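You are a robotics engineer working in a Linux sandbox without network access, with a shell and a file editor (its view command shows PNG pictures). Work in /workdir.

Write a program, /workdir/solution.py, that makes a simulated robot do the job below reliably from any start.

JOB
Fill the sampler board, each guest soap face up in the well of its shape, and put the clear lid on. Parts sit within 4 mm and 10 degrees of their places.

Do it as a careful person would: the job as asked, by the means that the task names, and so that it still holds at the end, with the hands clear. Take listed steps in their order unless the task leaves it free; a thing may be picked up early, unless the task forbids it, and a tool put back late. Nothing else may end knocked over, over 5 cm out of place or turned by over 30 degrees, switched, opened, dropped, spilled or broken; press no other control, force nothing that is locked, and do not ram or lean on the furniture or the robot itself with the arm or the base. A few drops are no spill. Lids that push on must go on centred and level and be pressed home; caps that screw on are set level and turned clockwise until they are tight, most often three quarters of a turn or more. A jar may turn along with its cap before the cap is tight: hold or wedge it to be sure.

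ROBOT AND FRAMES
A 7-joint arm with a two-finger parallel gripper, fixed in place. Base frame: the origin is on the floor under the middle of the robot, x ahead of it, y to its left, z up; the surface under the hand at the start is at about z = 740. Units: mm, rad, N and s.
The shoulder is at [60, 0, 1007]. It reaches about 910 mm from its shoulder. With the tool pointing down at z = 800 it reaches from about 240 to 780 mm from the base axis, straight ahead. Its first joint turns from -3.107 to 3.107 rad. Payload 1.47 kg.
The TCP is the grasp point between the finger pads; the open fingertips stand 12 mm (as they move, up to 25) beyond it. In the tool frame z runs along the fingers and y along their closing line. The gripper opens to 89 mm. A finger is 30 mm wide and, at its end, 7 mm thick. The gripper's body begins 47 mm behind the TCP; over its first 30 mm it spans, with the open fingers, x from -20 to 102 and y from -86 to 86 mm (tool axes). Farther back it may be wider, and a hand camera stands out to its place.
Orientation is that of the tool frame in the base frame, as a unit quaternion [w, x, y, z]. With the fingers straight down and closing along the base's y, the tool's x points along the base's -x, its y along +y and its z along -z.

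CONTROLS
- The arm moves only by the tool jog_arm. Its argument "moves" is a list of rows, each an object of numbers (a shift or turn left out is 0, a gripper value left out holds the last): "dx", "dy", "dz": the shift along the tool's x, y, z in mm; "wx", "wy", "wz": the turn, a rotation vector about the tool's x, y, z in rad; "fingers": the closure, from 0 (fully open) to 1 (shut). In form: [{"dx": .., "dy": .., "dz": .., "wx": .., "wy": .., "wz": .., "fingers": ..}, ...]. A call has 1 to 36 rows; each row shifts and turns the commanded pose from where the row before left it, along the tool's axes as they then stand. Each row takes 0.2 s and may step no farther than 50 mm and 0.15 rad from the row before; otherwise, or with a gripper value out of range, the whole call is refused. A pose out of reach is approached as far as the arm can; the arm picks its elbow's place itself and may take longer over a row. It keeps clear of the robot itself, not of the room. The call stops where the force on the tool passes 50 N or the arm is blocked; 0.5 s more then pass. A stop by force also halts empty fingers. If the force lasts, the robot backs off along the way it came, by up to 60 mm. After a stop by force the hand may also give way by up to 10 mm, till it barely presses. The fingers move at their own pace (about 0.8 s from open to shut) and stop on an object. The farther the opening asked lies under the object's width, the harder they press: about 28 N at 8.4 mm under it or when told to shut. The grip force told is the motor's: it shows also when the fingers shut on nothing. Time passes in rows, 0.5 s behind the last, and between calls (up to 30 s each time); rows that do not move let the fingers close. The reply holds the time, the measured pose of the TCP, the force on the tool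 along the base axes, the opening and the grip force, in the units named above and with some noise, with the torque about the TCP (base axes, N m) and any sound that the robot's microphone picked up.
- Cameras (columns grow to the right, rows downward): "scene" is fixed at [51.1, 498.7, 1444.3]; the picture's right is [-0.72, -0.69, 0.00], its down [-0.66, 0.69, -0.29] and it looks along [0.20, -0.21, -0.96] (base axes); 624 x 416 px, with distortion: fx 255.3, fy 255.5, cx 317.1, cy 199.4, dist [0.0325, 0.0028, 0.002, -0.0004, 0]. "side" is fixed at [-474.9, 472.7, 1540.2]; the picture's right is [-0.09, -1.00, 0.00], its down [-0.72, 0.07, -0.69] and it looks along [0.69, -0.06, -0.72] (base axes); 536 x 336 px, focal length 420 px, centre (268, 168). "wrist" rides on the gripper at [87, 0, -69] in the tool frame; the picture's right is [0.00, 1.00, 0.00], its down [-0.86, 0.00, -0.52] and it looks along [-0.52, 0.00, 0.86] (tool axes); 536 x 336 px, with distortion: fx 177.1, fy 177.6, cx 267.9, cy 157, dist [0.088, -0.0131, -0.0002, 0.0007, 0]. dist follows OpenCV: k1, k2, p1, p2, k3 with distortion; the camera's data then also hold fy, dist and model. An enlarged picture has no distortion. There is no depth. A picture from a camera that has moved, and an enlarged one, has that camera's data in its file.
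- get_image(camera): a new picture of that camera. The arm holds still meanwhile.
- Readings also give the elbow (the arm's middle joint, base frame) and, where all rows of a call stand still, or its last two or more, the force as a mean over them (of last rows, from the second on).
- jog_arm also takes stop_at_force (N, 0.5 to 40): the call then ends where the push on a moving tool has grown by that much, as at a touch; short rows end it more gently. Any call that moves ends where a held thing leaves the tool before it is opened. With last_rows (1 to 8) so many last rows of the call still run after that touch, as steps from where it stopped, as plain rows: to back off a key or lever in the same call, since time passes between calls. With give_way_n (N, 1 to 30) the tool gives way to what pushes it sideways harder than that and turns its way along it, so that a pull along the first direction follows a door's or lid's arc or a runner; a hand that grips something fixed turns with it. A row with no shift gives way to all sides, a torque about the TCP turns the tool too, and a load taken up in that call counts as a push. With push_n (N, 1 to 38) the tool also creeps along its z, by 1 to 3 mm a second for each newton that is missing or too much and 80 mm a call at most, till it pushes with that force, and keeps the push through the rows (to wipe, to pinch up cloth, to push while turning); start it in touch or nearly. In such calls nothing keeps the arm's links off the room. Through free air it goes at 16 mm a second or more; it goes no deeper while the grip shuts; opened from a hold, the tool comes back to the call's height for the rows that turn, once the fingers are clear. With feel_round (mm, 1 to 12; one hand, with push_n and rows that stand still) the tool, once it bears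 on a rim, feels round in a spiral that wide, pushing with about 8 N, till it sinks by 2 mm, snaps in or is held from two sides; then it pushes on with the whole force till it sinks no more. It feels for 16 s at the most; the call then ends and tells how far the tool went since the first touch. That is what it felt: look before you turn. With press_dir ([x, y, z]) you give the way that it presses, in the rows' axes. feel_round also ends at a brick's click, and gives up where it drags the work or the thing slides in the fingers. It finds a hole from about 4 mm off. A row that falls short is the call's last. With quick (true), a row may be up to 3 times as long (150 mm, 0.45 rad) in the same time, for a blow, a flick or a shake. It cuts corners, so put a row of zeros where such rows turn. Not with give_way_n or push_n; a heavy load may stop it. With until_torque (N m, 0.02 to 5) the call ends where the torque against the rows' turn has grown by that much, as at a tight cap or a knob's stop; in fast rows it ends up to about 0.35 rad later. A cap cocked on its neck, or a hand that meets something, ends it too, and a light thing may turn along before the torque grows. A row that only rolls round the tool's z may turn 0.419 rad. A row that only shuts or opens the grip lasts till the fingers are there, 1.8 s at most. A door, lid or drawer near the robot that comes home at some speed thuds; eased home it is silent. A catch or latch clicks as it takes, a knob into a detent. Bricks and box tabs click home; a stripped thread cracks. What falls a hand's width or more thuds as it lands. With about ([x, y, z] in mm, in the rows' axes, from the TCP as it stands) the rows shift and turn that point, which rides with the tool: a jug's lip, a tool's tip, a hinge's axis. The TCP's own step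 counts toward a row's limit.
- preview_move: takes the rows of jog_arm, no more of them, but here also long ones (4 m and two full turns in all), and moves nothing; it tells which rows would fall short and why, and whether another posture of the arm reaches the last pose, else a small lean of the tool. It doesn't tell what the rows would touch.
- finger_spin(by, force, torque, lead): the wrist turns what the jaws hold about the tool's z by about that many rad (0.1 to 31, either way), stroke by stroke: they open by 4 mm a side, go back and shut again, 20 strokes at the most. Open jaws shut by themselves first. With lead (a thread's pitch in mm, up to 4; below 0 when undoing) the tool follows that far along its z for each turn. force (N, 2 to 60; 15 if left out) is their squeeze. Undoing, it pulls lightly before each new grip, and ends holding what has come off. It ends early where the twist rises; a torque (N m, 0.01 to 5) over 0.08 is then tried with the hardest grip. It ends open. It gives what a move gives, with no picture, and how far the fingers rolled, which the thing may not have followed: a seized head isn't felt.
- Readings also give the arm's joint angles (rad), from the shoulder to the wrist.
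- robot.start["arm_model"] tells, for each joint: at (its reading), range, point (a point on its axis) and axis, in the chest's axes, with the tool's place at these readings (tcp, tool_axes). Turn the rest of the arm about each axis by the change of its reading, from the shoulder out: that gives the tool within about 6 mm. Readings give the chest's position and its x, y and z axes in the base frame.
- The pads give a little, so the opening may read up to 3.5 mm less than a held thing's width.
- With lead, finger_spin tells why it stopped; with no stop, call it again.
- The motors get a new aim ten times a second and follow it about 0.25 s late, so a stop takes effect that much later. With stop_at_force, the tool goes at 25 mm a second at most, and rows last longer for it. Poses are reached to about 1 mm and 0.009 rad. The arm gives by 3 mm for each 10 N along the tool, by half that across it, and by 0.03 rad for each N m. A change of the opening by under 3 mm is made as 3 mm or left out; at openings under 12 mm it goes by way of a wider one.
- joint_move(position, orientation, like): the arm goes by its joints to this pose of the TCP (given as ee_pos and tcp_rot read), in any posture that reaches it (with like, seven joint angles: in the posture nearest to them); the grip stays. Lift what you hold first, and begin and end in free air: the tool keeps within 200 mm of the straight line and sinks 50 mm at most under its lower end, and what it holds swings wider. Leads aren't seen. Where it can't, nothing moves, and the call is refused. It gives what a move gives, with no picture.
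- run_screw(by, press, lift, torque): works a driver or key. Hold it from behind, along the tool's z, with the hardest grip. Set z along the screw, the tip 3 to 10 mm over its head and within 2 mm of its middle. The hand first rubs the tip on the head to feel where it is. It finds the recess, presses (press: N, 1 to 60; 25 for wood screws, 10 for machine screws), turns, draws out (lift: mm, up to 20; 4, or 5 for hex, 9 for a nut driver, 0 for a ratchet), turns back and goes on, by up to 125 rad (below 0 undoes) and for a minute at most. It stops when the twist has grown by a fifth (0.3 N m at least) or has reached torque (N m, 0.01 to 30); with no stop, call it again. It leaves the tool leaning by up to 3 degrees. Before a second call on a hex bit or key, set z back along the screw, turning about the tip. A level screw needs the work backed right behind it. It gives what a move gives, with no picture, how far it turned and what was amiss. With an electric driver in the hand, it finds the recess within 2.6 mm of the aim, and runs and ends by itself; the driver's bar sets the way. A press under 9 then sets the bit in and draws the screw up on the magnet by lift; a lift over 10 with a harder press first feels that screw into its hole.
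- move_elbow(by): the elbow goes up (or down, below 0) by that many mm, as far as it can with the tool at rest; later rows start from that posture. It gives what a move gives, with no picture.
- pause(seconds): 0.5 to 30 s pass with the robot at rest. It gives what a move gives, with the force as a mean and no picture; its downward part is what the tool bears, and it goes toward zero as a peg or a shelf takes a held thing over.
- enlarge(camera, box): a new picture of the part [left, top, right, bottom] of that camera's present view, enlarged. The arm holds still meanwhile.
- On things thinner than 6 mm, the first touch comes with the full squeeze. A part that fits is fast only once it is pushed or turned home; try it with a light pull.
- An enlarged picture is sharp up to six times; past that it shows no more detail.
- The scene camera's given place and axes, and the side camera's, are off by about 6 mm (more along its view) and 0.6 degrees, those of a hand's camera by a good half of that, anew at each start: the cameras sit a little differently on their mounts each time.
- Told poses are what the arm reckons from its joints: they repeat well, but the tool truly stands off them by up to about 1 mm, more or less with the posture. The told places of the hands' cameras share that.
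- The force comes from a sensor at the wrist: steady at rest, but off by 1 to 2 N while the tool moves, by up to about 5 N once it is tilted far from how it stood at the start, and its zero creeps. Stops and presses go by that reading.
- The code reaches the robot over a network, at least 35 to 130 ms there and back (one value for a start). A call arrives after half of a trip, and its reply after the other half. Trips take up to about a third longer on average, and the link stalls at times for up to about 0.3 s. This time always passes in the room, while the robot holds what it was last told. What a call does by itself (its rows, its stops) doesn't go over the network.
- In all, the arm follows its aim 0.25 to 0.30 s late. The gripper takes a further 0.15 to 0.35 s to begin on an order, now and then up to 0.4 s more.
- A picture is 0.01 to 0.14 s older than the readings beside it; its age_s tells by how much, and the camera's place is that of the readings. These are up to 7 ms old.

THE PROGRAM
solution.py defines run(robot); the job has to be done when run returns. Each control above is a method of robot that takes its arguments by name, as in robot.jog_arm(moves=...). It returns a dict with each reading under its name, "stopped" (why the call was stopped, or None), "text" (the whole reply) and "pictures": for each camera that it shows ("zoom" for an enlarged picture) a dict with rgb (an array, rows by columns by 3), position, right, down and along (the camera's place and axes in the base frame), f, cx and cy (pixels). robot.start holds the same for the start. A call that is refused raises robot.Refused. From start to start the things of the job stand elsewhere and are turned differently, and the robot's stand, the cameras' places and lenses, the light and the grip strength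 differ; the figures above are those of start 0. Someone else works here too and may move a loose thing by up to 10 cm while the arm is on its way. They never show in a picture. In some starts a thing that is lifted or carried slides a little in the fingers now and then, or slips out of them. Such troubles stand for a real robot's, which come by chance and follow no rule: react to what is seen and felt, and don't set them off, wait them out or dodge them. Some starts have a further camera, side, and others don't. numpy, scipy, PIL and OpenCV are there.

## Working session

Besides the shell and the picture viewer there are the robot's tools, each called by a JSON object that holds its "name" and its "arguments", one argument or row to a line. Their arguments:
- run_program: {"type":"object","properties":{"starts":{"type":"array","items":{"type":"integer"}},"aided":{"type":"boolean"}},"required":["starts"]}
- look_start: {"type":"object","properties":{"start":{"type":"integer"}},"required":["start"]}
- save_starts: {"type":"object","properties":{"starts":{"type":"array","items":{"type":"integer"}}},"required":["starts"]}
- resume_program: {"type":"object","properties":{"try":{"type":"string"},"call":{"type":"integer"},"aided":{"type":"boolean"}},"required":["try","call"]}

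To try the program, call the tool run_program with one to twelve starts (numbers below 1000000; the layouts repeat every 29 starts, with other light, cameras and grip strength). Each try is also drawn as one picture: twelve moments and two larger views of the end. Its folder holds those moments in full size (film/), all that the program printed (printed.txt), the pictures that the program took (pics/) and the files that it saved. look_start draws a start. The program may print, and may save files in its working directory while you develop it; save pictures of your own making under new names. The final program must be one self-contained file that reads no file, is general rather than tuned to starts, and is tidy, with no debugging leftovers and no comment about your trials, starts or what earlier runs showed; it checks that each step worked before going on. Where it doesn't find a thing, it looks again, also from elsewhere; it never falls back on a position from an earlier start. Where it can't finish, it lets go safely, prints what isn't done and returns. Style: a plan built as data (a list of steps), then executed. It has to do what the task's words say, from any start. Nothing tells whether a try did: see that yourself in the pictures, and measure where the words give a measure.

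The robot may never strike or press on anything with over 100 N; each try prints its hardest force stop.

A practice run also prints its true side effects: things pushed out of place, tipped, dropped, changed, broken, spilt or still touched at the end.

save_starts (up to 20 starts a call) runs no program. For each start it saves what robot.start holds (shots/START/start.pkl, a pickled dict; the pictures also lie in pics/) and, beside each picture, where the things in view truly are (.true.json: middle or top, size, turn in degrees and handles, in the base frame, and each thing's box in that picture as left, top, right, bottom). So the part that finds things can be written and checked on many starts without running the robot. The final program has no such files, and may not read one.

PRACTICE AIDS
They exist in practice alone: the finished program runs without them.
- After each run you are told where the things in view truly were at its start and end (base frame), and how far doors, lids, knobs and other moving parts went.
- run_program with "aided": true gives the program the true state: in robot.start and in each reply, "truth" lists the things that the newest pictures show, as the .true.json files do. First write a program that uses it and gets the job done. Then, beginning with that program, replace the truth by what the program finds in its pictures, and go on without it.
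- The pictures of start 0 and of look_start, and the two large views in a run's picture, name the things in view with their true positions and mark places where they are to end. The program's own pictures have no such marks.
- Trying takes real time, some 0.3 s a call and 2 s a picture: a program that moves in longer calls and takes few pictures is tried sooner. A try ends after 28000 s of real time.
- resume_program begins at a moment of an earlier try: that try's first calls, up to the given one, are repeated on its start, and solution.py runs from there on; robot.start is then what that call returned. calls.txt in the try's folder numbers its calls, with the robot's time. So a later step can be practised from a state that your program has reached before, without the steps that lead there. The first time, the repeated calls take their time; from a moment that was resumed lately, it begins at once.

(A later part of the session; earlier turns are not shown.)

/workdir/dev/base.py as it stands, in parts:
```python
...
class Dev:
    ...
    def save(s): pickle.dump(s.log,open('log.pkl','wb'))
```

```bash
cd /workdir && for s in 100 101 103 106 107 108 109 110; do echo "== $s"; awk '{c=($4=="jog_arm")?"j":($4=="enlarge")?"E":($4=="get_image")?"G":"M"; printf "%s",c} END{print ""}' runs/020_start$s/calls.txt; done; ls runs/020_start107/pics | grep png | tr '\n' ' '; cat runs/020_start107/pics/005_zoom.json
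```

```text
== 100
jGjEjEjEjEjEjGEjEjjEjEGjEjjjEjGEjEjjEjEGjEjjjEjGEjEjjEjEGjEjjjjEGjEjjjEjGEjEjjEjjjjjGjGEjEjjEjEGjEjjjjEjGEjEjjEjEGjEjjjjEjGEjEjjEjEGjEjjjjEjGEjEjjEjEGjEjjjjEjGEjEjjjGjGEjEjjEjEGjEjjjjEjGEjEjjEjEGjEjjjjEjGEjEjjEjEGjEjjjjEjGEjGEjGjjGjEEGjEEjjjjjE
== 101
jGjMjEjEjEjEjEjGEjEjjEjEGjEjjjEjGEjEjjEjEGjEjEjjjjEjGEjEjjEjEGjEjjjEjGEjEjjEjEGjEjjjEjGEjEjjEjEGjEjjjEjGEjEjjEjEGjEjjjEjGEjEjjEjEGjEjjjEjGEjEjjEjEGjEjjjEjGEjEjjEjEGjEjjjEjGEjEjjEjjjjjGjGEjEjjEjEGjEjjjEjGEjGEjGjjGjEEGjEEjjjjjE
== 103
jGjMjEjEjEjEjEjGEjEjjEjEGjEjjjjEjGEjEjjEjjjjjGjGEjEjjEjEGjEjjjjEjGEjEjEjEjEjjEjEGjEjjjjjGEEjGEjEjjEjEGjEjjjEjGEjEjjEjEGjEjjjjEjMjGEjEjjEjEGjEjjjEjGEjEjjEjjjjjGjGEjEjjEjEGjEjjjEjGEjEjjEjEGjEjjjEjGEjEjjEjEGjEjjjjEjGEjEjjEjEGjEjjjEjGEjGEjGjjGjEEGjEEjjjjjE
== 106
jGjEjEjEjEjEjGEjEjjEjEGjEjjjjEjMjGEjEjjEjEGjEjjjjjGEEjGEjEjEjEjEjjEjEGjEjjjjEGjEjjjEjGEjEjjEjEGjEjjjEjGEjEjjEjEGjEjjjEjGEjEjjEjEGjEjjjEjGEjEjjEjEGjEjjjEjGEjEjjEjEGjEjjjEjGEjEjjEjEGjEjjjjEjGEjEjjEjEGjEjjjEjGEjGEjGjjGjEEGjEEjEEjEEjEEjjjjjE
== 107
jGjMjEjEjEjEjEjGEjEjjEjEGjEjEjjjjEjGEjEjjEjEGjEjjjEjGEjEjjEjEGjEjjjEjGEjEjjEjjjjjGEjEjjEjjjjjGEjEjjEjEGjEjjjEjGEjEjjEjEGjEjjjEjGEjEjjjGjGEjEjjEjEGjEjjjjEjGEjEjjEjEGjEjjjjEjGEjEjjEjjjjjGjGEjEjjEjEGjEjjjEjGEjEjjEjEGjEjjjjjGEEjGEjEjjEjjjjjjjGEjEjjEjEGjEjjjEjGEjGEjGjjGjEEGjEEjEEjEEjjjjjE
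== 108
jGjEjEjEjEjEjGEjEjjEjEGjEjjjEjGEjEjjEjEGjEjjjEjGEjEjjEjEGjEjjjEjGEjEjjEjEGjEjjjEjGEjEjjEjEGjEjjjEjGEjEjjEjEGjEjjjEjGEjEjjEjEGjEjjjEjGEjEjjEjjjjjGjGEjEjjEjEGjEjjjEjGEjEjjEjjjjjMjGjGEjEjjEjEGjEjjjEjGEjEjjEjEGjEjjjEjGEjGEjGjjGjjjjjGEjGjjGjEEGjEEjEEjEEjjjjjE
== 109
jGjEjEjEjEjEjGEjEjjEjEGjEjjjjEjGEjEjjEjEGjEjjjjEjGEjEjjEjEGjEjjjEjGEjEjjEjEGjEjjjjEjGEjEjjEjEGjEjjjjEjGEjEjjEjEGjEjjjjEjGEjEjjEjEGjEjjjEjGEjEjjEjjjjjGjGEjEjjEjEGjEjjjEjGEjEjjEjjjjjGEjEjjEjEGjEjjjjEjGEjEjjEjEGjEjjjEjGEjGEjGjjGjEEGjEEjEEjEEjjjjjE
== 110
jGjMjEjEjEjEjEjGEjEjjEjEGjEjjjEjGEjEjjEjEGjEjjjjEjGEjEjjEjEGjEjjjEjGEjEjjjjjjjGjGEjEjjEjEGjEjEjjjEjGEjEjjEjEGjEjjjjEjGEjEjjEjEGjEjjjjEjGEjEjjEjEGjEjjjEjGEjEjjEjjjjjGjGEjEjjEjEGjEjjjEjGEjEjjEjEGjEjjjjEjGEjEjjEjEGjEjEjjjjEjGEjGEjGjjGjEEGjEEjEEjEEjEEjjjjjE
000_scene.png 000_side.png 000_wrist.png 003_wrist.png 008_zoom.png 010_zoom.png 013_zoom.png 016_zoom.png 018_zoom.png 020_wrist.png 021_zoom.png 025_zoom.png 028_zoom.png 031_zoom.png 032_wrist.png 034_zoom.png 036_zoom.png 043_zoom.png 045_wrist.png 046_zoom.png 049_zoom.png 052_zoom.png 055_zoom.png 056_wrist.png 058_zoom.png 063_zoom.png 066_wrist.png 067_zoom.png 069_zoom.png 073_zoom.png 075_zoom.png 077_wrist.png 079_zoom.png 084_zoom.png 087_wrist.png 088_zoom.png 090_zoom.png 094_zoom.png 101_wrist.png 102_zoom.png 104_zoom.png 108_zoom.png 114_wrist.png 115_zoom.png 118_zoom.png 121_zoom.png 124_zoom.png 125_wrist.png 127_zoom.png 132_zoom.png 134_wrist.png 135_zoom.png 138_zoom.png 141_zoom.png 144_zoom.png 145_wrist.png 147_zoom.png 152_zoom.png 154_wrist.png 155_zoom.png 157_zoom.png 162_wrist.png 164_wrist.png 165_zoom.png 167_zoom.png 171_zoom.png 173_zoom.png 174_wrist.png 176_zoom.png 182_zoom.png 184_wrist.png 185_zoom.png 187_zoom.png 191_zoom.png 193_zoom.png 194_wrist.png 196_zoom.png 202_zoom.png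 204_wrist.png 205_zoom.png 207_zoom.png 211_zoom.png 217_wrist.png 219_wrist.png 220_zoom.png 222_zoom.png 226_zoom.png 228_zoom.png 229_wrist.png 231_zoom.png 235_zoom.png 238_wrist.png 239_zoom.png 241_zoom.png 244_zoom.png 246_zoom.png 247_wrist.png 249_zoom.png 256_wrist.png 257_zoom.png 258_zoom.png 260_wrist.png 261_zoom.png 264_zoom.png 267_zoom.png 276_wrist.png 277_zoom.png 279_zoom.png 282_zoom.png 284_zoom.png 285_wrist.png 288_zoom.png 292_zoom.png 294_wrist.png 295_zoom.png 297_wrist.png 298_zoom.png 300_wrist.png 304_wrist.png 306_zoom.png 307_zoom.png 308_wrist.png 310_zoom.png 311_zoom.png 313_zoom.png 314_zoom.png 316_zoom.png 317_zoom.png 324_zoom.png cat: runs/020_start107/pics/005_zoom.json: No such file or directory
```

```bash
cd /workdir && cat > dev/m2.py <<'EOF'
import sys,glob
from PIL import Image, ImageDraw
d=sys.argv[1]; lo,hi=int(sys.argv[2]),int(sys.argv[3])
fs=[f for f in sorted(glob.glob(f'/workdir/runs/{d}/pics/*.png')) if lo<=int(f.split('/')[-1][:3])<=hi]
W,H=400,251; n=4
M=Image.new('RGB',(W*n,H*((len(fs)+n-1)//n)))
for i,f in enumerate(fs):
    im=Image.open(f).convert('RGB').resize((W,H)); ImageDraw.Draw(im).text((4,4),f.split('/')[-1],fill=(255,255,0)); M.paste(im,(W*(i%n),H*(i//n)))
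M.save('/workdir/v/'+(sys.argv[4] if len(sys.argv)>4 else 'm')+'.png')
EOF
python3 dev/m2.py 020_start107 87 127 m1; python3 dev/m2.py 020_start107 204 270 m2
```

```text
(no output)
```

View /workdir/v/m1.png

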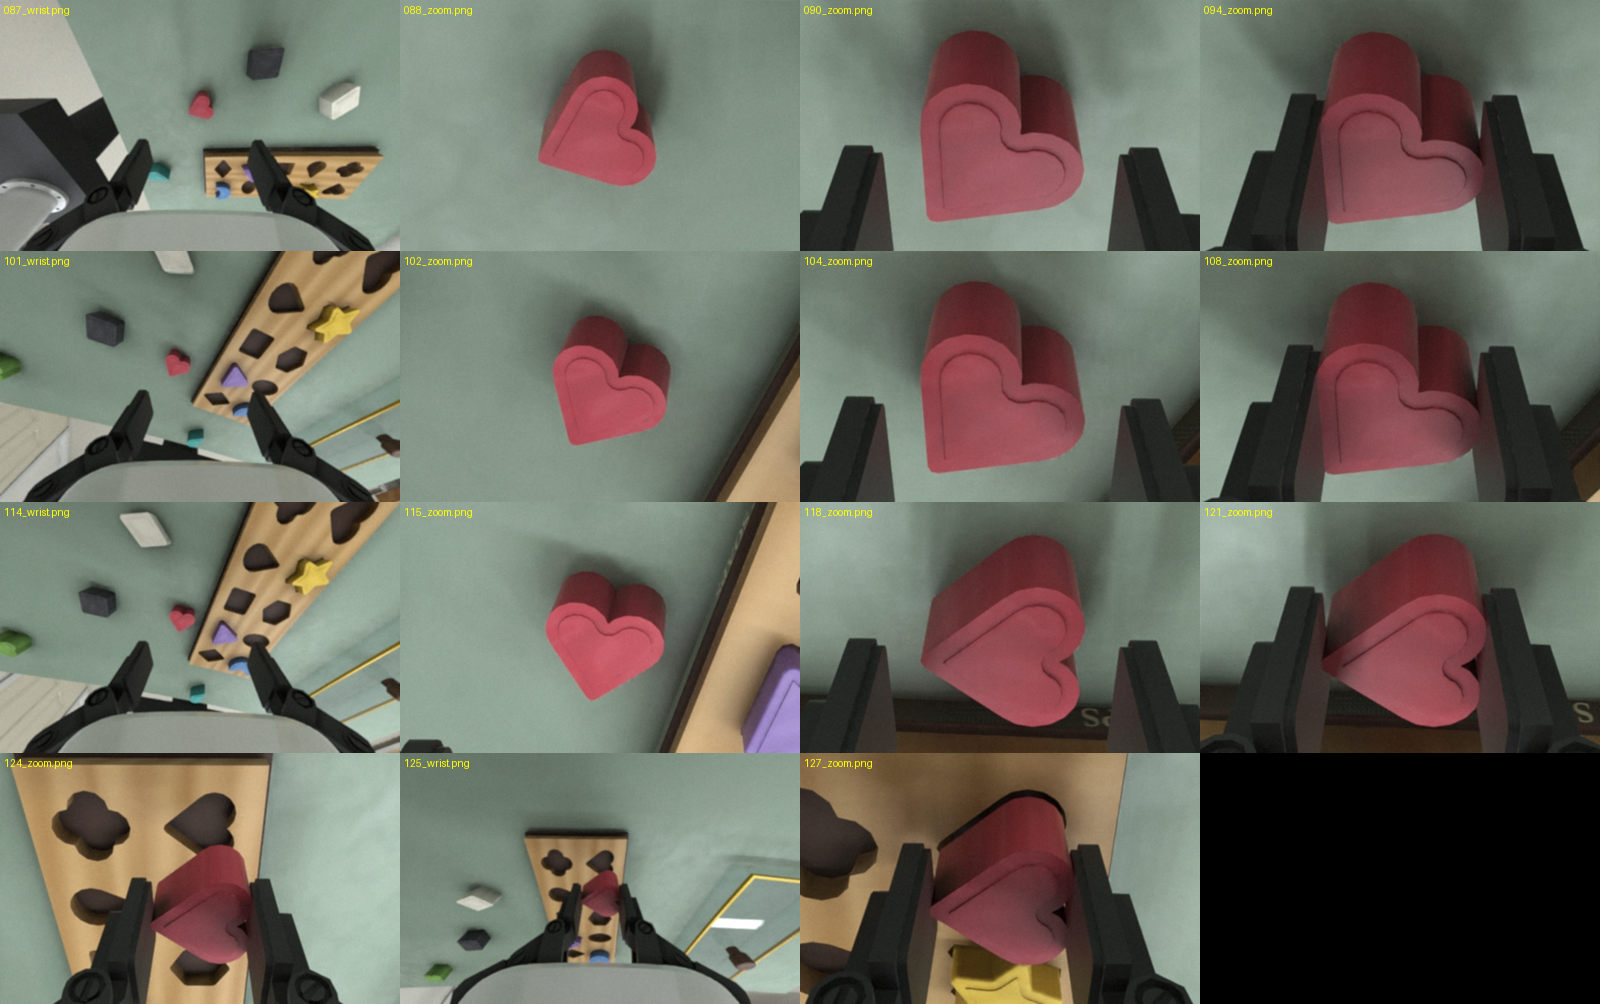

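View /workdir/v/m2.png

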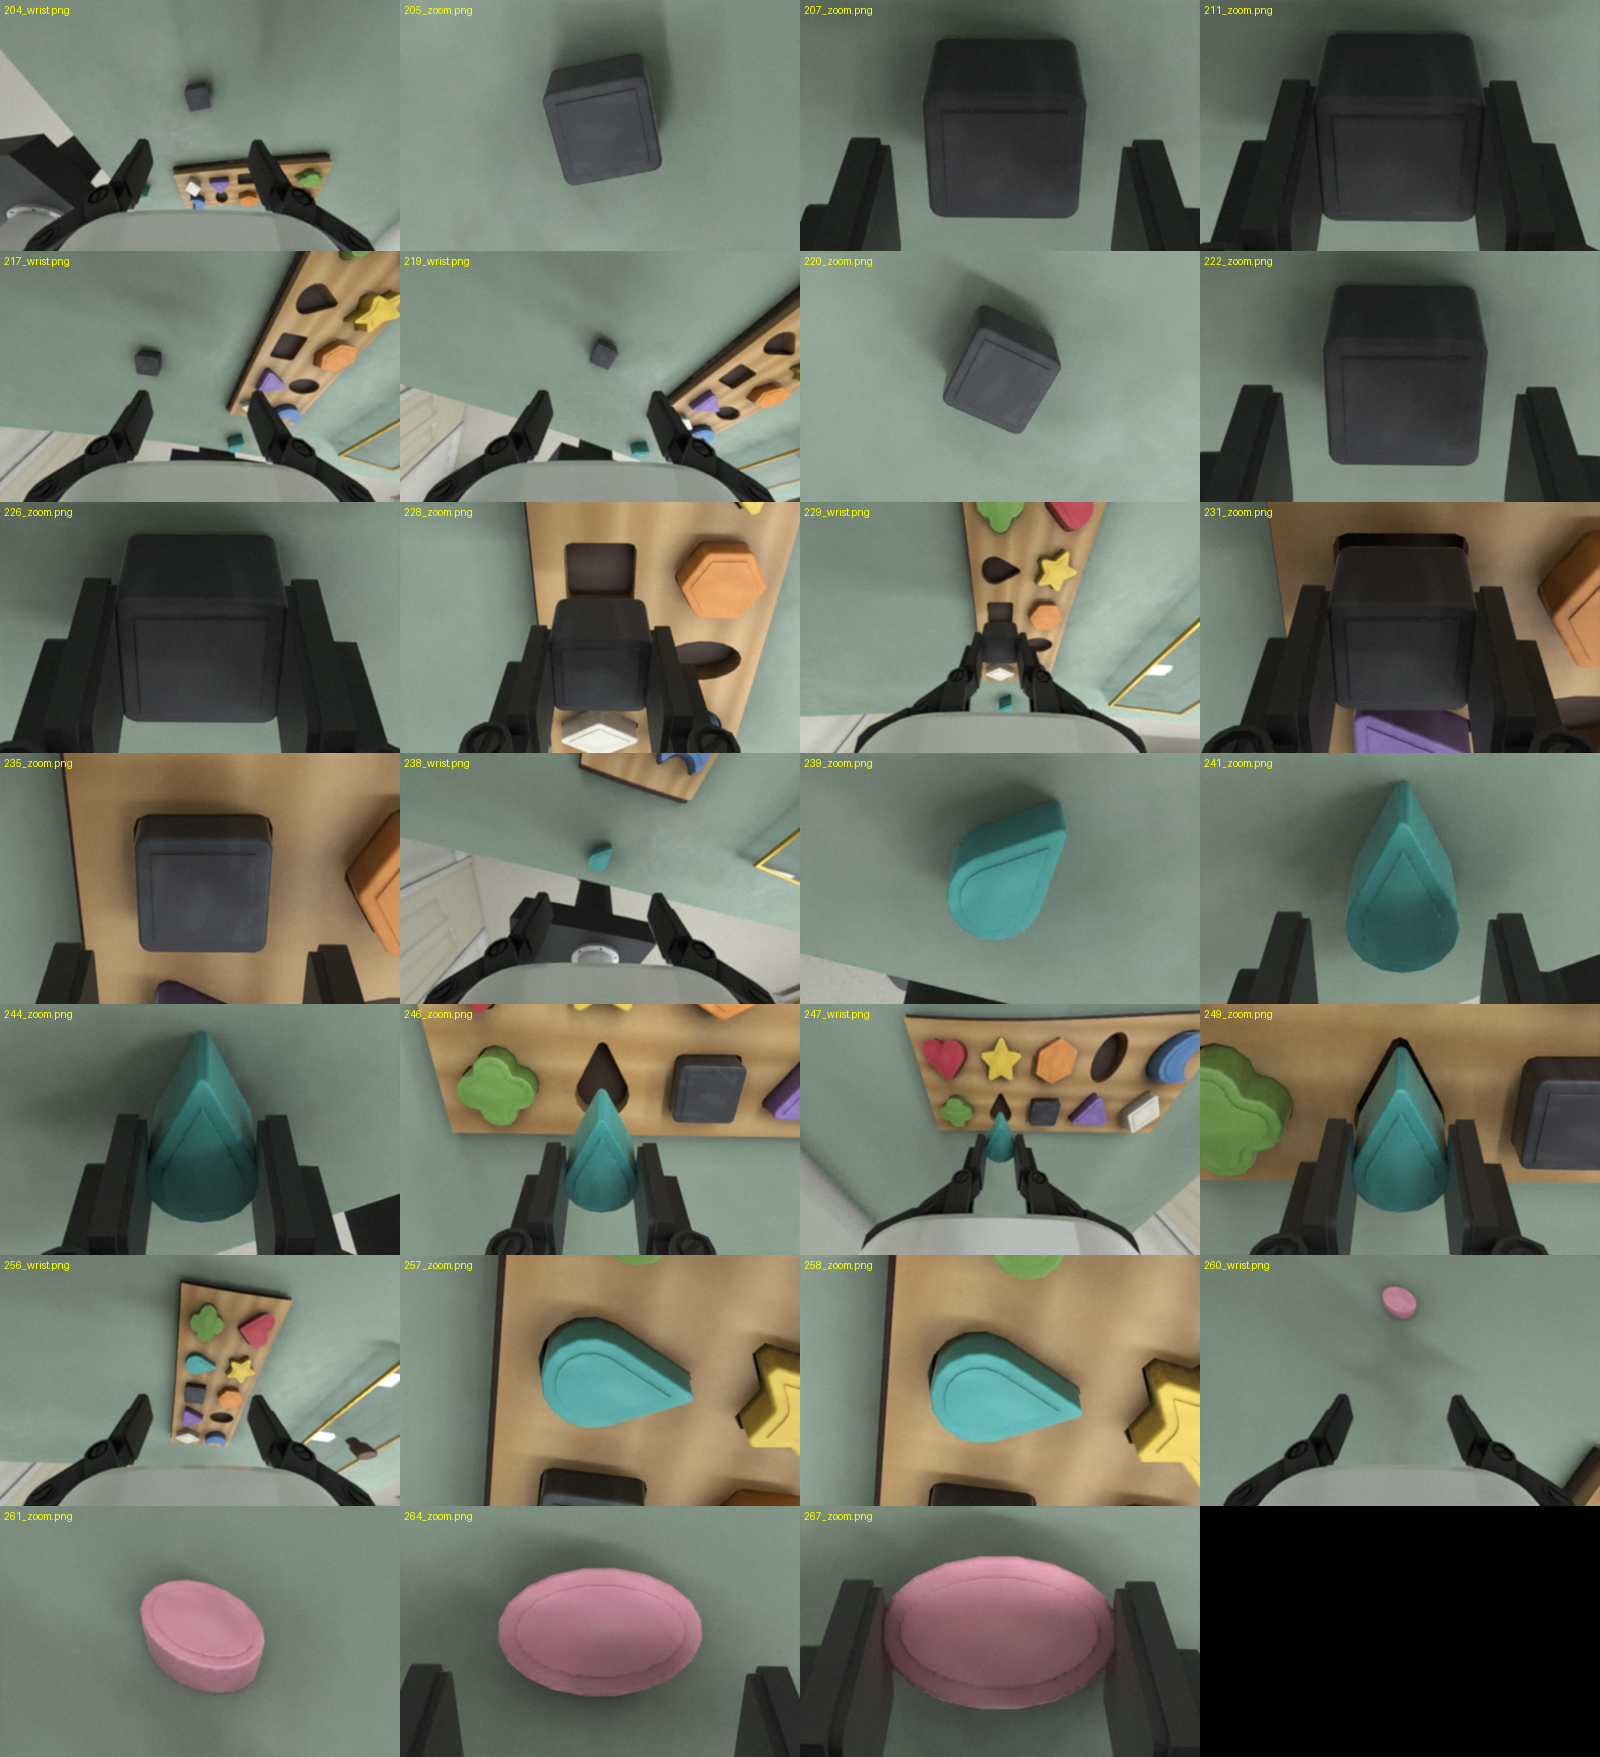

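```bash
cd /workdir && python3 dev/m2.py 020_start110 80 112 m1
```

```text
(no output)
```

View /workdir/v/m1.png

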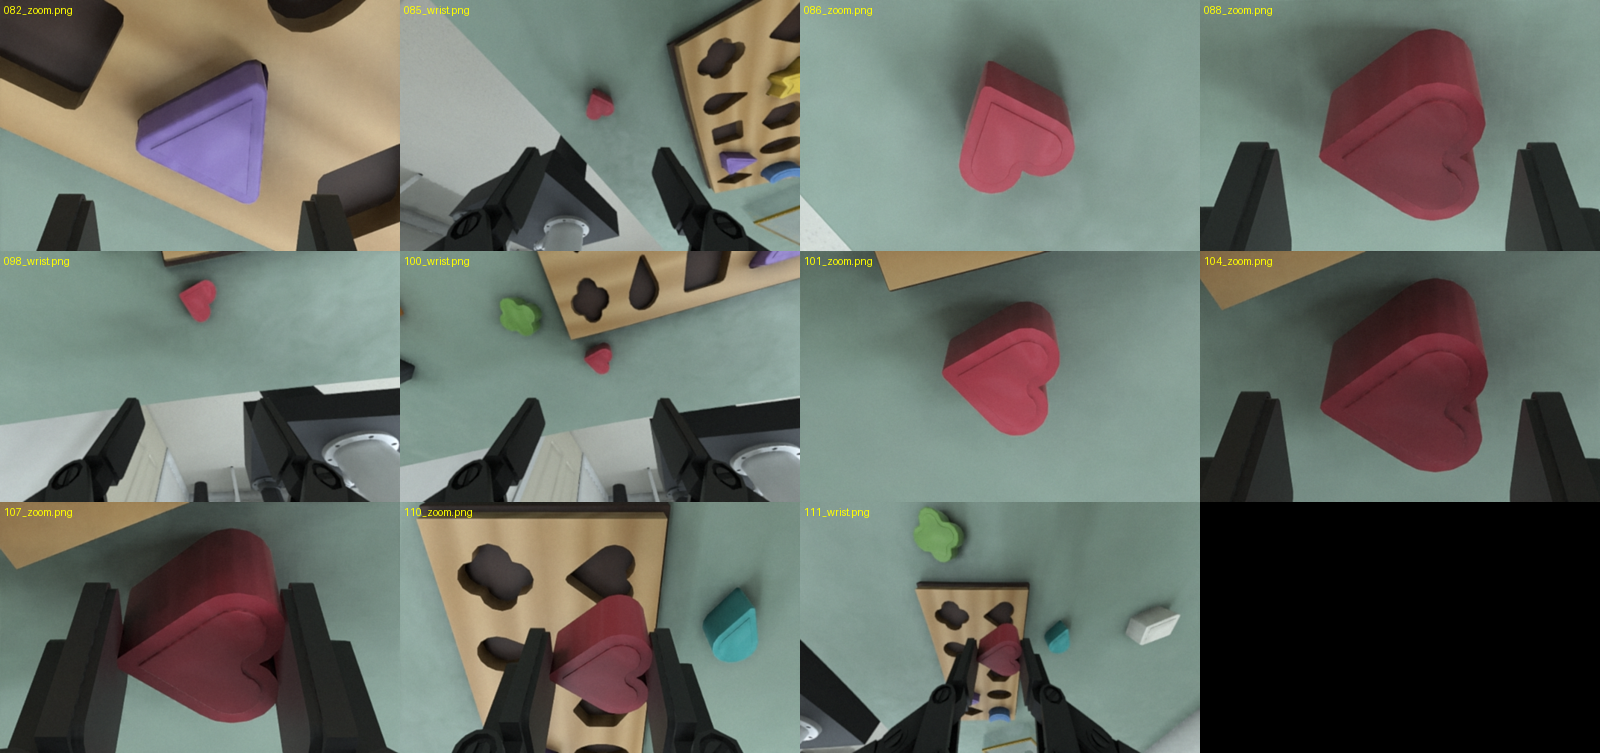

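{"name": "run_program", "arguments": {
  "starts": [5013,5014,5015,5016,5017,5018,5019,5020,5021,5022,5023,5024]
}}

```text
start 5013: the program ran to its end; ended at 349 s after 222 calls; force stops 0; side effects: none; picture: runs/021_start5013/film.png
truly, at the start (base frame, mm): sampler board middle [581.0, 143.0, 750.0], turned 85.0 degrees; heart guest soap middle [373.0, 522.0, 752.0], turned 20.0 degrees; star guest soap middle [437.0, 155.0, 752.0], turned -9.0 degrees; hexagon guest soap middle [447.0, 448.0, 752.0], turned 117.0 degrees; oval guest soap middle [323.0, 654.0, 752.0], turned 148.0 degrees; moon guest soap middle [307.0, 155.0, 752.0], turned 143.0 degrees; clover guest soap middle [371.0, 259.0, 752.0], turned 51.0 degrees; drop guest soap middle [336.0, 6.0, 752.0], turned 154.0 degrees; square guest soap middle [447.0, 365.0, 752.0], turned -136.0 degrees; triangle guest soap middle [248.0, 461.0, 752.0], turned -164.0 degrees; diamond guest soap middle [659.0, 509.0, 752.0], turned -93.0 degrees; clear sampler lid middle [466.0, -168.0, 771.0], turned -176.0 degrees
truly, at the end (base frame, mm): sampler board middle [581.0, 143.0, 750.0], turned 85.0 degrees; heart guest soap middle [542.0, 32.0, 762.0], turned 84.0 degrees; star guest soap middle [546.0, 91.0, 762.0], turned 13.0 degrees; hexagon guest soap middle [552.0, 146.0, 762.0], turned 85.0 degrees; oval guest soap middle [556.0, 203.0, 762.0], turned 85.0 degrees; moon guest soap middle [561.0, 258.0, 762.0], turned 85.0 degrees; clover guest soap middle [601.0, 27.0, 762.0], turned 85.0 degrees; drop guest soap middle [604.0, 84.0, 762.0], turned 85.0 degrees; square guest soap middle [611.0, 141.0, 762.0], turned 175.0 degrees; triangle guest soap middle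 [618.0, 193.0, 762.0], turned -155.0 degrees; diamond guest soap middle [621.0, 254.0, 762.0], turned -96.0 degrees; clear sampler lid middle [581.0, 144.0, 780.0], turned -95.0 degrees
done: look over the table
done: measure the board
done: seat the moon soap
done: seat the star soap
done: seat the triangle soap
done: seat the heart soap
done: seat the hexagon soap
done: seat the clover soap
done: seat the diamond soap
seat the square soap: the square is not where it was
done: seat the square soap
done: seat the drop soap
done: seat the oval soap
done: check the wells
done: put the lid on
done: check the lid

start 5014: the program ran to its end; ended at 397 s after 244 calls; force stops 0; side effects: none; picture: runs/021_start5014/film.png
truly, at the start (base frame, mm): sampler board middle [511.0, 498.0, 750.0], turned 130.0 degrees; heart guest soap middle [192.0, 733.0, 752.0], turned -177.0 degrees; star guest soap middle [437.0, 230.0, 752.0], turned 113.0 degrees; hexagon guest soap middle [183.0, 360.0, 752.0], turned -81.0 degrees; oval guest soap middle [187.0, 536.0, 752.0], turned 127.0 degrees; moon guest soap middle [337.0, 383.0, 752.0], turned 140.0 degrees; clover guest soap middle [329.0, 478.0, 752.0], turned 21.0 degrees; drop guest soap middle [408.0, 318.0, 752.0], turned -25.0 degrees; square guest soap middle [108.0, 486.0, 752.0], turned 135.0 degrees; triangle guest soap middle [246.0, 603.0, 752.0], turned -1.0 degrees; diamond guest soap middle [133.0, 596.0, 752.0], turned -50.0 degrees; clear sampler lid middle [734.0, 162.0, 771.0], turned -43.0 degrees
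truly, at the end (base frame, mm): sampler board middle [511.0, 498.0, 750.0], turned 130.0 degrees; heart guest soap middle [561.0, 391.0, 762.0], turned 130.0 degrees; star guest soap middle [524.0, 433.0, 762.0], turned 130.0 degrees; hexagon guest soap middle [489.0, 479.0, 762.0], turned -110.0 degrees; oval guest soap middle [453.0, 523.0, 762.0], turned 130.0 degrees; moon guest soap middle [417.0, 566.0, 762.0], turned 129.0 degrees; clover guest soap middle [608.0, 429.0, 762.0], turned -50.0 degrees; drop guest soap middle [570.0, 472.0, 762.0], turned 129.0 degrees; square guest soap middle [534.0, 517.0, 762.0], turned 129.0 degrees; triangle guest soap middle [497.0, 566.0, 762.0], turned 9.0 degrees; diamond guest soap middle [461.0, 605.0, 762.0], turned -51.0 degrees; clear sampler lid middle [512.0, 497.0, 780.0], turned -50.0 degrees
done: look over the table
done: measure the board
done: seat the moon soap
seat the star soap: the star slipped out of the fingers
done: seat the star soap
done: seat the triangle soap
done: seat the heart soap
done: seat the hexagon soap
seat the clover soap: the clover is not where it was
done: seat the clover soap
done: seat the diamond soap
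done: seat the square soap
done: seat the drop soap
done: seat the oval soap
done: check the wells
done: put the lid on
done: check the lid

start 5015: the program ran to its end; ended at 383 s after 240 calls; force stops 0; side effects: none; picture: runs/021_start5015/film.png
truly, at the start (base frame, mm): sampler board middle [562.0, -26.0, 750.0], turned -169.0 degrees; heart guest soap middle [545.0, 125.0, 752.0], turned -161.0 degrees; star guest soap middle [330.0, -52.0, 752.0], turned 118.0 degrees; hexagon guest soap middle [696.0, 404.0, 752.0], turned 106.0 degrees; oval guest soap middle [422.0, 327.0, 752.0], turned 1.0 degrees; moon guest soap middle [431.0, 241.0, 752.0], turned 8.0 degrees; clover guest soap middle [311.0, 190.0, 752.0], turned 38.0 degrees; drop guest soap middle [626.0, -209.0, 752.0], turned 102.0 degrees; square guest soap middle [777.0, 357.0, 752.0], turned 174.0 degrees; triangle guest soap middle [707.0, 295.0, 752.0], turned -85.0 degrees; diamond guest soap middle [557.0, 322.0, 752.0], turned 37.0 degrees; clear sampler lid middle [404.0, -319.0, 771.0], turned -58.0 degrees
truly, at the end (base frame, mm): sampler board middle [562.0, -26.0, 750.0], turned -169.0 degrees; heart guest soap middle [680.0, -35.0, 762.0], turned -169.0 degrees; star guest soap middle [623.0, -45.0, 762.0], turned 119.0 degrees; hexagon guest soap middle [568.0, -55.0, 762.0], turned 131.0 degrees; oval guest soap middle [512.0, -66.0, 762.0], turned -169.0 degrees; moon guest soap middle [457.0, -76.0, 762.0], turned -169.0 degrees; clover guest soap middle [669.0, 25.0, 762.0], turned 11.0 degrees; drop guest soap middle [614.0, 13.0, 762.0], turned -170.0 degrees; square guest soap middle [556.0, 4.0, 762.0], turned 101.0 degrees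; triangle guest soap middle [504.0, -4.0, 762.0], turned -49.0 degrees; diamond guest soap middle [445.0, -18.0, 762.0], turned 12.0 degrees; clear sampler lid middle [563.0, -26.0, 780.0], turned -169.0 degrees
done: look over the table
done: measure the board
done: seat the moon soap
done: seat the star soap
done: seat the triangle soap
seat the heart soap: the heart slipped out of the fingers
done: seat the heart soap
done: seat the hexagon soap
done: seat the clover soap
done: seat the diamond soap
seat the square soap: the square slipped out of the fingers
done: seat the square soap
done: seat the drop soap
done: seat the oval soap
done: check the wells
done: put the lid on
done: check the lid

start 5016: the program ran to its end; ended at 428 s after 248 calls; force stops 0; side effects: none; picture: runs/021_start5016/film.png
truly, at the start (base frame, mm): sampler board middle [433.0, 201.0, 750.0], turned -166.0 degrees; heart guest soap middle [609.0, 397.0, 752.0], turned -14.0 degrees; star guest soap middle [699.0, 8.0, 752.0], turned -49.0 degrees; hexagon guest soap middle [427.0, 543.0, 752.0], turned 97.0 degrees; oval guest soap middle [656.0, 599.0, 752.0], turned 74.0 degrees; moon guest soap middle [390.0, 5.0, 752.0], turned 9.0 degrees; clover guest soap middle [402.0, 611.0, 752.0], turned -77.0 degrees; drop guest soap middle [575.0, 10.0, 752.0], turned 133.0 degrees; square guest soap middle [469.0, 372.0, 752.0], turned 147.0 degrees; triangle guest soap middle [417.0, 442.0, 752.0], turned -44.0 degrees; diamond guest soap middle [646.0, 107.0, 752.0], turned -123.0 degrees; clear sampler lid middle [464.0, -187.0, 771.0], turned -142.0 degrees
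truly, at the end (base frame, mm): sampler board middle [431.0, 200.0, 750.0], turned -166.0 degrees; heart guest soap middle [550.0, 198.0, 762.0], turned -166.0 degrees; star guest soap middle [495.0, 187.0, 762.0], turned -22.0 degrees; hexagon guest soap middle [439.0, 171.0, 762.0], turned 73.0 degrees; oval guest soap middle [383.0, 158.0, 762.0], turned -166.0 degrees; moon guest soap middle [329.0, 144.0, 762.0], turned -166.0 degrees; clover guest soap middle [536.0, 256.0, 762.0], turned -76.0 degrees; drop guest soap middle [480.0, 242.0, 762.0], turned -166.0 degrees; square guest soap middle [424.0, 230.0, 762.0], turned 104.0 degrees; triangle guest soap middle [373.0, 219.0, 762.0], turned -46.0 degrees; diamond guest soap middle [314.0, 202.0, 762.0], turned -167.0 degrees; clear sampler lid middle [431.0, 200.0, 780.0], turned 14.0 degrees
done: look over the table
done: measure the board
done: seat the moon soap
done: seat the star soap
done: seat the triangle soap
done: seat the heart soap
done: seat the hexagon soap
done: seat the clover soap
done: seat the diamond soap
done: seat the square soap
done: seat the drop soap
done: seat the oval soap
done: check the wells
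done: put the lid on
done: check the lid

start 5017: the program ran to its end; ended at 339 s after 220 calls; force stops 0; side effects: none; picture: runs/021_start5017/film.png
truly, at the start (base frame, mm): sampler board middle [345.0, 416.0, 750.0], turned -45.0 degrees; heart guest soap middle [235.0, 333.0, 752.0], turned 29.0 degrees; star guest soap middle [576.0, 300.0, 752.0], turned -42.0 degrees; hexagon guest soap middle [1.0, 579.0, 752.0], turned 60.0 degrees; oval guest soap middle [162.0, 679.0, 752.0], turned -128.0 degrees; moon guest soap middle [307.0, 297.0, 752.0], turned -1.0 degrees; clover guest soap middle [97.0, 638.0, 752.0], turned -29.0 degrees; drop guest soap middle [438.0, 526.0, 752.0], turned 156.0 degrees; square guest soap middle [-34.0, 728.0, 752.0], turned 14.0 degrees; triangle guest soap middle [364.0, 570.0, 752.0], turned 133.0 degrees; diamond guest soap middle [367.0, 664.0, 752.0], turned 111.0 degrees; clear sampler lid middle [564.0, 58.0, 771.0], turned -54.0 degrees
truly, at the end (base frame, mm): sampler board middle [345.0, 416.0, 750.0], turned -45.0 degrees; heart guest soap middle [285.0, 518.0, 762.0], turned -45.0 degrees; star guest soap middle [327.0, 478.0, 762.0], turned -45.0 degrees; hexagon guest soap middle [367.0, 437.0, 762.0], turned 15.0 degrees; oval guest soap middle [407.0, 397.0, 762.0], turned 135.0 degrees; moon guest soap middle [446.0, 357.0, 762.0], turned -45.0 degrees; clover guest soap middle [244.0, 476.0, 762.0], turned -45.0 degrees; drop guest soap middle [284.0, 436.0, 762.0], turned -45.0 degrees; square guest soap middle [324.0, 395.0, 762.0], turned 45.0 degrees; triangle guest soap middle [360.0, 356.0, 762.0], turned 75.0 degrees; diamond guest soap middle [405.0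, 314.0, 762.0], turned 134.0 degrees; clear sampler lid middle [346.0, 416.0, 780.0], turned -45.0 degrees
done: look over the table
done: measure the board
done: seat the moon soap
done: seat the star soap
seat the triangle soap: the triangle is not where it was
done: seat the triangle soap
done: seat the heart soap
done: seat the hexagon soap
done: seat the clover soap
done: seat the diamond soap
done: seat the square soap
done: seat the drop soap
done: seat the oval soap
done: check the wells
done: put the lid on
done: check the lid

start 5018: the program ran to its end; ended at 437 s after 267 calls; force stops 0; side effects: none; picture: runs/021_start5018/film.png
truly, at the start (base frame, mm): sampler board middle [593.0, 200.0, 750.0], turned 147.0 degrees; heart guest soap middle [386.0, 375.0, 752.0], turned -111.0 degrees; star guest soap middle [606.0, -19.0, 752.0], turned 11.0 degrees; hexagon guest soap middle [491.0, 433.0, 752.0], turned -160.0 degrees; oval guest soap middle [563.0, 570.0, 752.0], turned 83.0 degrees; moon guest soap middle [415.0, -104.0, 752.0], turned 111.0 degrees; clover guest soap middle [608.0, 380.0, 752.0], turned 1.0 degrees; drop guest soap middle [701.0, -48.0, 752.0], turned -100.0 degrees; square guest soap middle [758.0, 418.0, 752.0], turned -4.0 degrees; triangle guest soap middle [398.0, 530.0, 752.0], turned -11.0 degrees; diamond guest soap middle [709.0, 552.0, 752.0], turned 161.0 degrees; clear sampler lid middle [505.0, -307.0, 771.0], turned 43.0 degrees
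truly, at the end (base frame, mm): sampler board middle [593.0, 200.0, 750.0], turned 147.0 degrees; heart guest soap middle [673.0, 113.0, 762.0], turned 147.0 degrees; star guest soap middle [625.0, 146.0, 762.0], turned 3.0 degrees; hexagon guest soap middle [578.0, 176.0, 762.0], turned 147.0 degrees; oval guest soap middle [530.0, 207.0, 762.0], turned 147.0 degrees; moon guest soap middle [483.0, 237.0, 762.0], turned 148.0 degrees; clover guest soap middle [706.0, 164.0, 762.0], turned -33.0 degrees; drop guest soap middle [658.0, 195.0, 762.0], turned 147.0 degrees; square guest soap middle [610.0, 226.0, 762.0], turned 147.0 degrees; triangle guest soap middle [567.0, 256.0, 762.0], turned -93.0 degrees; diamond guest soap middle [514.0, 287.0, 762.0], turned 148.0 degrees; clear sampler lid middle [593.0, 200.0, 780.0], turned 147.0 degrees
done: look over the table
done: measure the board
seat the moon soap: the moon is not where it was
done: seat the moon soap
done: seat the star soap
done: seat the triangle soap
done: seat the heart soap
done: seat the hexagon soap
done: seat the clover soap
done: seat the diamond soap
done: seat the square soap
done: seat the drop soap
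done: seat the oval soap
done: check the wells
done: put the lid on
done: check the lid

start 5019: the program ran to its end; ended at 338 s after 227 calls; force stops 0; side effects: none; picture: runs/021_start5019/film.png
truly, at the start (base frame, mm): sampler board middle [418.0, 223.0, 750.0], turned 2.0 degrees; heart guest soap middle [469.0, 679.0, 752.0], turned -36.0 degrees; star guest soap middle [424.0, 96.0, 752.0], turned -66.0 degrees; hexagon guest soap middle [340.0, 452.0, 752.0], turned -17.0 degrees; oval guest soap middle [545.0, 397.0, 752.0], turned -113.0 degrees; moon guest soap middle [666.0, 59.0, 752.0], turned 139.0 degrees; clover guest soap middle [353.0, 637.0, 752.0], turned -104.0 degrees; drop guest soap middle [578.0, 75.0, 752.0], turned -62.0 degrees; square guest soap middle [461.0, 482.0, 752.0], turned -101.0 degrees; triangle guest soap middle [300.0, 366.0, 752.0], turned 43.0 degrees; diamond guest soap middle [557.0, 489.0, 752.0], turned -19.0 degrees; clear sampler lid middle [544.0, -174.0, 771.0], turned -45.0 degrees
truly, at the end (base frame, mm): sampler board middle [418.0, 223.0, 750.0], turned 2.0 degrees; heart guest soap middle [304.0, 247.0, 762.0], turned 3.0 degrees; star guest soap middle [362.0, 251.0, 762.0], turned -69.0 degrees; hexagon guest soap middle [417.0, 253.0, 762.0], turned -58.0 degrees; oval guest soap middle [475.0, 256.0, 762.0], turned 2.0 degrees; moon guest soap middle [530.0, 257.0, 762.0], turned 2.0 degrees; clover guest soap middle [306.0, 188.0, 762.0], turned -88.0 degrees; drop guest soap middle [362.0, 191.0, 762.0], turned 2.0 degrees; square guest soap middle [419.0, 193.0, 762.0], turned -177.0 degrees; triangle guest soap middle [477.0, 200.0, 762.0], turned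 2.0 degrees; diamond guest soap middle [534.0, 197.0, 762.0], turned 2.0 degrees; clear sampler lid middle [419.0, 223.0, 780.0], turned 2.0 degrees
done: look over the table
done: measure the board
done: seat the moon soap
done: seat the star soap
done: seat the triangle soap
done: seat the heart soap
seat the hexagon soap: the hexagon slipped out of the fingers
done: seat the hexagon soap
done: seat the clover soap
done: seat the diamond soap
done: seat the square soap
done: seat the drop soap
done: seat the oval soap
done: check the wells
done: put the lid on
done: check the lid

start 5020: the program ran to its end; ended at 392 s after 256 calls; force stops 0; side effects: none; picture: runs/021_start5020/film.png
truly, at the start (base frame, mm): sampler board middle [500.0, 115.0, 750.0], turned -91.0 degrees; heart guest soap middle [523.0, 335.0, 752.0], turned -176.0 degrees; star guest soap middle [637.0, -38.0, 752.0], turned -88.0 degrees; hexagon guest soap middle [377.0, 259.0, 752.0], turned -63.0 degrees; oval guest soap middle [696.0, 448.0, 752.0], turned 154.0 degrees; moon guest soap middle [330.0, -234.0, 752.0], turned 21.0 degrees; clover guest soap middle [759.0, 316.0, 752.0], turned -51.0 degrees; drop guest soap middle [514.0, -82.0, 752.0], turned 115.0 degrees; square guest soap middle [338.0, 96.0, 752.0], turned -72.0 degrees; triangle guest soap middle [705.0, 52.0, 752.0], turned 90.0 degrees; diamond guest soap middle [439.0, 372.0, 752.0], turned -91.0 degrees; clear sampler lid middle [604.0, -257.0, 771.0], turned -170.0 degrees
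truly, at the end (base frame, mm): sampler board middle [500.0, 115.0, 750.0], turned -91.0 degrees; heart guest soap middle [532.0, 228.0, 762.0], turned -91.0 degrees; star guest soap middle [533.0, 171.0, 762.0], turned -91.0 degrees; hexagon guest soap middle [530.0, 114.0, 762.0], turned -89.0 degrees; oval guest soap middle [530.0, 57.0, 762.0], turned 89.0 degrees; moon guest soap middle [529.0, 1.0, 762.0], turned -91.0 degrees; clover guest soap middle [472.0, 229.0, 762.0], turned -90.0 degrees; drop guest soap middle [472.0, 172.0, 762.0], turned -91.0 degrees; square guest soap middle [471.0, 115.0, 762.0], turned -91.0 degrees; triangle guest soap middle [467.0, 54.0, 762.0], turned 149.0 degrees; diamond guest soap middle [469.0, 1.0, 762.0], turned -91.0 degrees; clear sampler lid middle [501.0, 115.0, 780.0], turned -91.0 degrees
done: look over the table
done: measure the board
seat the moon soap: the moon is not where it was
done: seat the moon soap
done: seat the star soap
done: seat the triangle soap
done: seat the heart soap
seat the hexagon soap: the hexagon slipped out of the fingers
seat the hexagon soap: the hexagon slipped out of the fingers
done: seat the hexagon soap
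done: seat the clover soap
done: seat the diamond soap
done: seat the square soap
done: seat the drop soap
done: seat the oval soap
done: check the wells
done: put the lid on
done: check the lid

start 5021: the program ran to its end; ended at 344 s after 223 calls; force stops 0; side effects: none; picture: runs/021_start5021/film.png
truly, at the start (base frame, mm): sampler board middle [434.0, -302.0, 750.0], turned -52.0 degrees; heart guest soap middle [636.0, -100.0, 752.0], turned 128.0 degrees; star guest soap middle [401.0, -474.0, 752.0], turned 60.0 degrees; hexagon guest soap middle [621.0, -275.0, 752.0], turned -4.0 degrees; oval guest soap middle [722.0, 2.0, 752.0], turned 17.0 degrees; moon guest soap middle [266.0, -319.0, 752.0], turned -99.0 degrees; clover guest soap middle [534.0, 16.0, 752.0], turned 46.0 degrees; drop guest soap middle [191.0, -355.0, 752.0], turned -38.0 degrees; square guest soap middle [507.0, -123.0, 752.0], turned -171.0 degrees; triangle guest soap middle [870.0, -192.0, 752.0], turned -22.0 degrees; diamond guest soap middle [632.0, 48.0, 752.0], turned 75.0 degrees; clear sampler lid middle [291.0, -620.0, 771.0], turned 148.0 degrees
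truly, at the end (base frame, mm): sampler board middle [434.0, -302.0, 750.0], turned -52.0 degrees; heart guest soap middle [388.0, -194.0, 762.0], turned -53.0 degrees; star guest soap middle [422.0, -239.0, 762.0], turned 92.0 degrees; hexagon guest soap middle [459.0, -284.0, 762.0], turned 8.0 degrees; oval guest soap middle [493.0, -330.0, 762.0], turned 128.0 degrees; moon guest soap middle [527.0, -373.0, 762.0], turned -52.0 degrees; clover guest soap middle [342.0, -231.0, 762.0], turned 38.0 degrees; drop guest soap middle [377.0, -275.0, 762.0], turned -52.0 degrees; square guest soap middle [411.0, -321.0, 762.0], turned 127.0 degrees; triangle guest soap middle [904.0, -240.0, 752.0], turned -26.0 degrees; diamond guest soap middle [480.0, -411.0, 762.0], turned -52.0 degrees; clear sampler lid middle [291.0, -620.0, 771.0], turned 148.0 degrees
done: look over the table
done: measure the board
done: seat the moon soap
done: seat the star soap
seat the triangle soap: the triangle is not where it was
seat the triangle soap: the triangle can't be brought to its place
seat the triangle soap: the triangle can't be brought to its place
done: seat the heart soap
done: seat the hexagon soap
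done: seat the clover soap
done: seat the diamond soap
done: seat the square soap
done: seat the drop soap
done: seat the oval soap
seat the triangle soap: the triangle can't be brought to its place
seat the triangle soap: the triangle can't be brought to its place
seat the triangle soap: the triangle can't be brought to its place
seat the triangle soap: the triangle can't be brought to its place
seat the triangle soap: the triangle can't be brought to its place
seat the triangle soap: the triangle can't be brought to its place
NOT DONE: seat the triangle soap
NOT DONE: check the wells
NOT DONE: put the lid on
NOT DONE: check the lid

start 5022: the program ran to its end; ended at 384 s after 250 calls; force stops 0; side effects: none; picture: runs/021_start5022/film.png
truly, at the start (base frame, mm): sampler board middle [324.0, 425.0, 750.0], turned -127.0 degrees; heart guest soap middle [-20.0, 595.0, 752.0], turned -12.0 degrees; star guest soap middle [454.0, 138.0, 752.0], turned -100.0 degrees; hexagon guest soap middle [15.0, 451.0, 752.0], turned -65.0 degrees; oval guest soap middle [126.0, 669.0, 752.0], turned 57.0 degrees; moon guest soap middle [670.0, 454.0, 752.0], turned -139.0 degrees; clover guest soap middle [233.0, 575.0, 752.0], turned -139.0 degrees; drop guest soap middle [494.0, 413.0, 752.0], turned -110.0 degrees; square guest soap middle [136.0, 457.0, 752.0], turned 63.0 degrees; triangle guest soap middle [436.0, 248.0, 752.0], turned 93.0 degrees; diamond guest soap middle [109.0, 750.0, 752.0], turned 127.0 degrees; clear sampler lid middle [661.0, 74.0, 771.0], turned -115.0 degrees
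truly, at the end (base frame, mm): sampler board middle [324.0, 425.0, 750.0], turned -128.0 degrees; heart guest soap middle [417.0, 498.0, 762.0], turned -128.0 degrees; star guest soap middle [383.0, 453.0, 762.0], turned -55.0 degrees; hexagon guest soap middle [348.0, 408.0, 762.0], turned -8.0 degrees; oval guest soap middle [313.0, 363.0, 762.0], turned 52.0 degrees; moon guest soap middle [279.0, 318.0, 762.0], turned -127.0 degrees; clover guest soap middle [369.0, 534.0, 762.0], turned -128.0 degrees; drop guest soap middle [335.0, 489.0, 762.0], turned -127.0 degrees; square guest soap middle [300.0, 444.0, 762.0], turned 53.0 degrees; triangle guest soap middle [261.0, 397.0, 762.0], turned 112.0 degrees; diamond guest soap middle [231.0, 354.0, 762.0], turned 52.0 degrees; clear sampler lid middle [324.0, 426.0, 780.0], turned 52.0 degrees
done: look over the table
done: measure the board
done: seat the moon soap
done: seat the star soap
seat the triangle soap: the triangle slipped out of the fingers
done: seat the triangle soap
done: seat the heart soap
seat the hexagon soap: the hexagon slipped out of the fingers
done: seat the hexagon soap
done: seat the clover soap
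done: seat the diamond soap
done: seat the square soap
done: seat the drop soap
done: seat the oval soap
done: check the wells
done: put the lid on
done: check the lid

start 5023: the program ran to its end; ended at 362 s after 236 calls; force stops 0; side effects: none; picture: runs/021_start5023/film.png
truly, at the start (base frame, mm): sampler board middle [531.0, 74.0, 750.0], turned 167.0 degrees; heart guest soap middle [691.0, 318.0, 752.0], turned -118.0 degrees; star guest soap middle [457.0, -139.0, 752.0], turned 22.0 degrees; hexagon guest soap middle [439.0, 313.0, 752.0], turned -122.0 degrees; oval guest soap middle [471.0, 460.0, 752.0], turned -77.0 degrees; moon guest soap middle [303.0, 41.0, 752.0], turned 3.0 degrees; clover guest soap middle [337.0, 403.0, 752.0], turned -166.0 degrees; drop guest soap middle [630.0, -83.0, 752.0], turned -53.0 degrees; square guest soap middle [618.0, 261.0, 752.0], turned 94.0 degrees; triangle guest soap middle [348.0, 326.0, 752.0], turned 135.0 degrees; diamond guest soap middle [675.0, 418.0, 752.0], turned -96.0 degrees; clear sampler lid middle [557.0, -294.0, 771.0], turned 171.0 degrees
truly, at the end (base frame, mm): sampler board middle [532.0, 74.0, 750.0], turned 167.0 degrees; heart guest soap middle [636.0, 18.0, 762.0], turned 167.0 degrees; star guest soap middle [580.0, 33.0, 762.0], turned 22.0 degrees; hexagon guest soap middle [525.0, 45.0, 762.0], turned -133.0 degrees; oval guest soap middle [470.0, 59.0, 762.0], turned -13.0 degrees; moon guest soap middle [415.0, 71.0, 762.0], turned 167.0 degrees; clover guest soap middle [650.0, 77.0, 762.0], turned 167.0 degrees; drop guest soap middle [594.0, 90.0, 762.0], turned 167.0 degrees; square guest soap middle [539.0, 103.0, 762.0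], turned 77.0 degrees; triangle guest soap middle [480.0, 119.0, 762.0], turned 46.0 degrees; diamond guest soap middle [428.0, 129.0, 762.0], turned -13.0 degrees; clear sampler lid middle [532.0, 74.0, 780.0], turned -13.0 degrees
done: look over the table
done: measure the board
done: seat the moon soap
done: seat the star soap
done: seat the triangle soap
done: seat the heart soap
done: seat the hexagon soap
seat the clover soap: the clover slipped out of the fingers
done: seat the clover soap
done: seat the diamond soap
done: seat the square soap
done: seat the drop soap
done: seat the oval soap
done: check the wells
done: put the lid on
done: check the lid

start 5024: the program ran to its end; ended at 339 s after 212 calls; force stops 0; side effects: none; picture: runs/021_start5024/film.png
truly, at the start (base frame, mm): sampler board middle [643.0, 47.0, 750.0], turned 1.0 degrees; heart guest soap middle [374.0, 397.0, 752.0], turned -65.0 degrees; star guest soap middle [310.0, 73.0, 752.0], turned -159.0 degrees; hexagon guest soap middle [697.0, 165.0, 752.0], turned -79.0 degrees; oval guest soap middle [674.0, 443.0, 752.0], turned 147.0 degrees; moon guest soap middle [328.0, 179.0, 752.0], turned -168.0 degrees; clover guest soap middle [485.0, 163.0, 752.0], turned 19.0 degrees; drop guest soap middle [362.0, 245.0, 752.0], turned 110.0 degrees; square guest soap middle [521.0, 539.0, 752.0], turned -57.0 degrees; triangle guest soap middle [338.0, 493.0, 752.0], turned -51.0 degrees; diamond guest soap middle [424.0, 561.0, 752.0], turned -85.0 degrees; clear sampler lid middle [475.0, -273.0, 771.0], turned 19.0 degrees
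truly, at the end (base frame, mm): sampler board middle [643.0, 47.0, 750.0], turned 1.0 degrees; heart guest soap middle [528.0, 74.0, 762.0], turned 1.0 degrees; star guest soap middle [587.0, 75.0, 762.0], turned -142.0 degrees; hexagon guest soap middle [643.0, 77.0, 762.0], turned -59.0 degrees; oval guest soap middle [700.0, 79.0, 762.0], turned -179.0 degrees; moon guest soap middle [755.0, 79.0, 762.0], turned 2.0 degrees; clover guest soap middle [530.0, 14.0, 762.0], turned 1.0 degrees; drop guest soap middle [586.0, 17.0, 762.0], turned 2.0 degrees; square guest soap middle [644.0, 17.0, 762.0], turned -89.0 degrees; triangle guest soap middle [706.0, 17.0, 762.0], turned -119.0 degrees; diamond guest soap middle [759.0, 20.0, 762.0], turned -179.0 degrees; clear sampler lid middle [643.0, 47.0, 780.0], turned -179.0 degrees
done: look over the table
done: measure the board
done: seat the moon soap
done: seat the star soap
done: seat the triangle soap
done: seat the heart soap
done: seat the hexagon soap
done: seat the clover soap
done: seat the diamond soap
done: seat the square soap
done: seat the drop soap
done: seat the oval soap
done: check the wells
done: put the lid on
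done: check the lid
```

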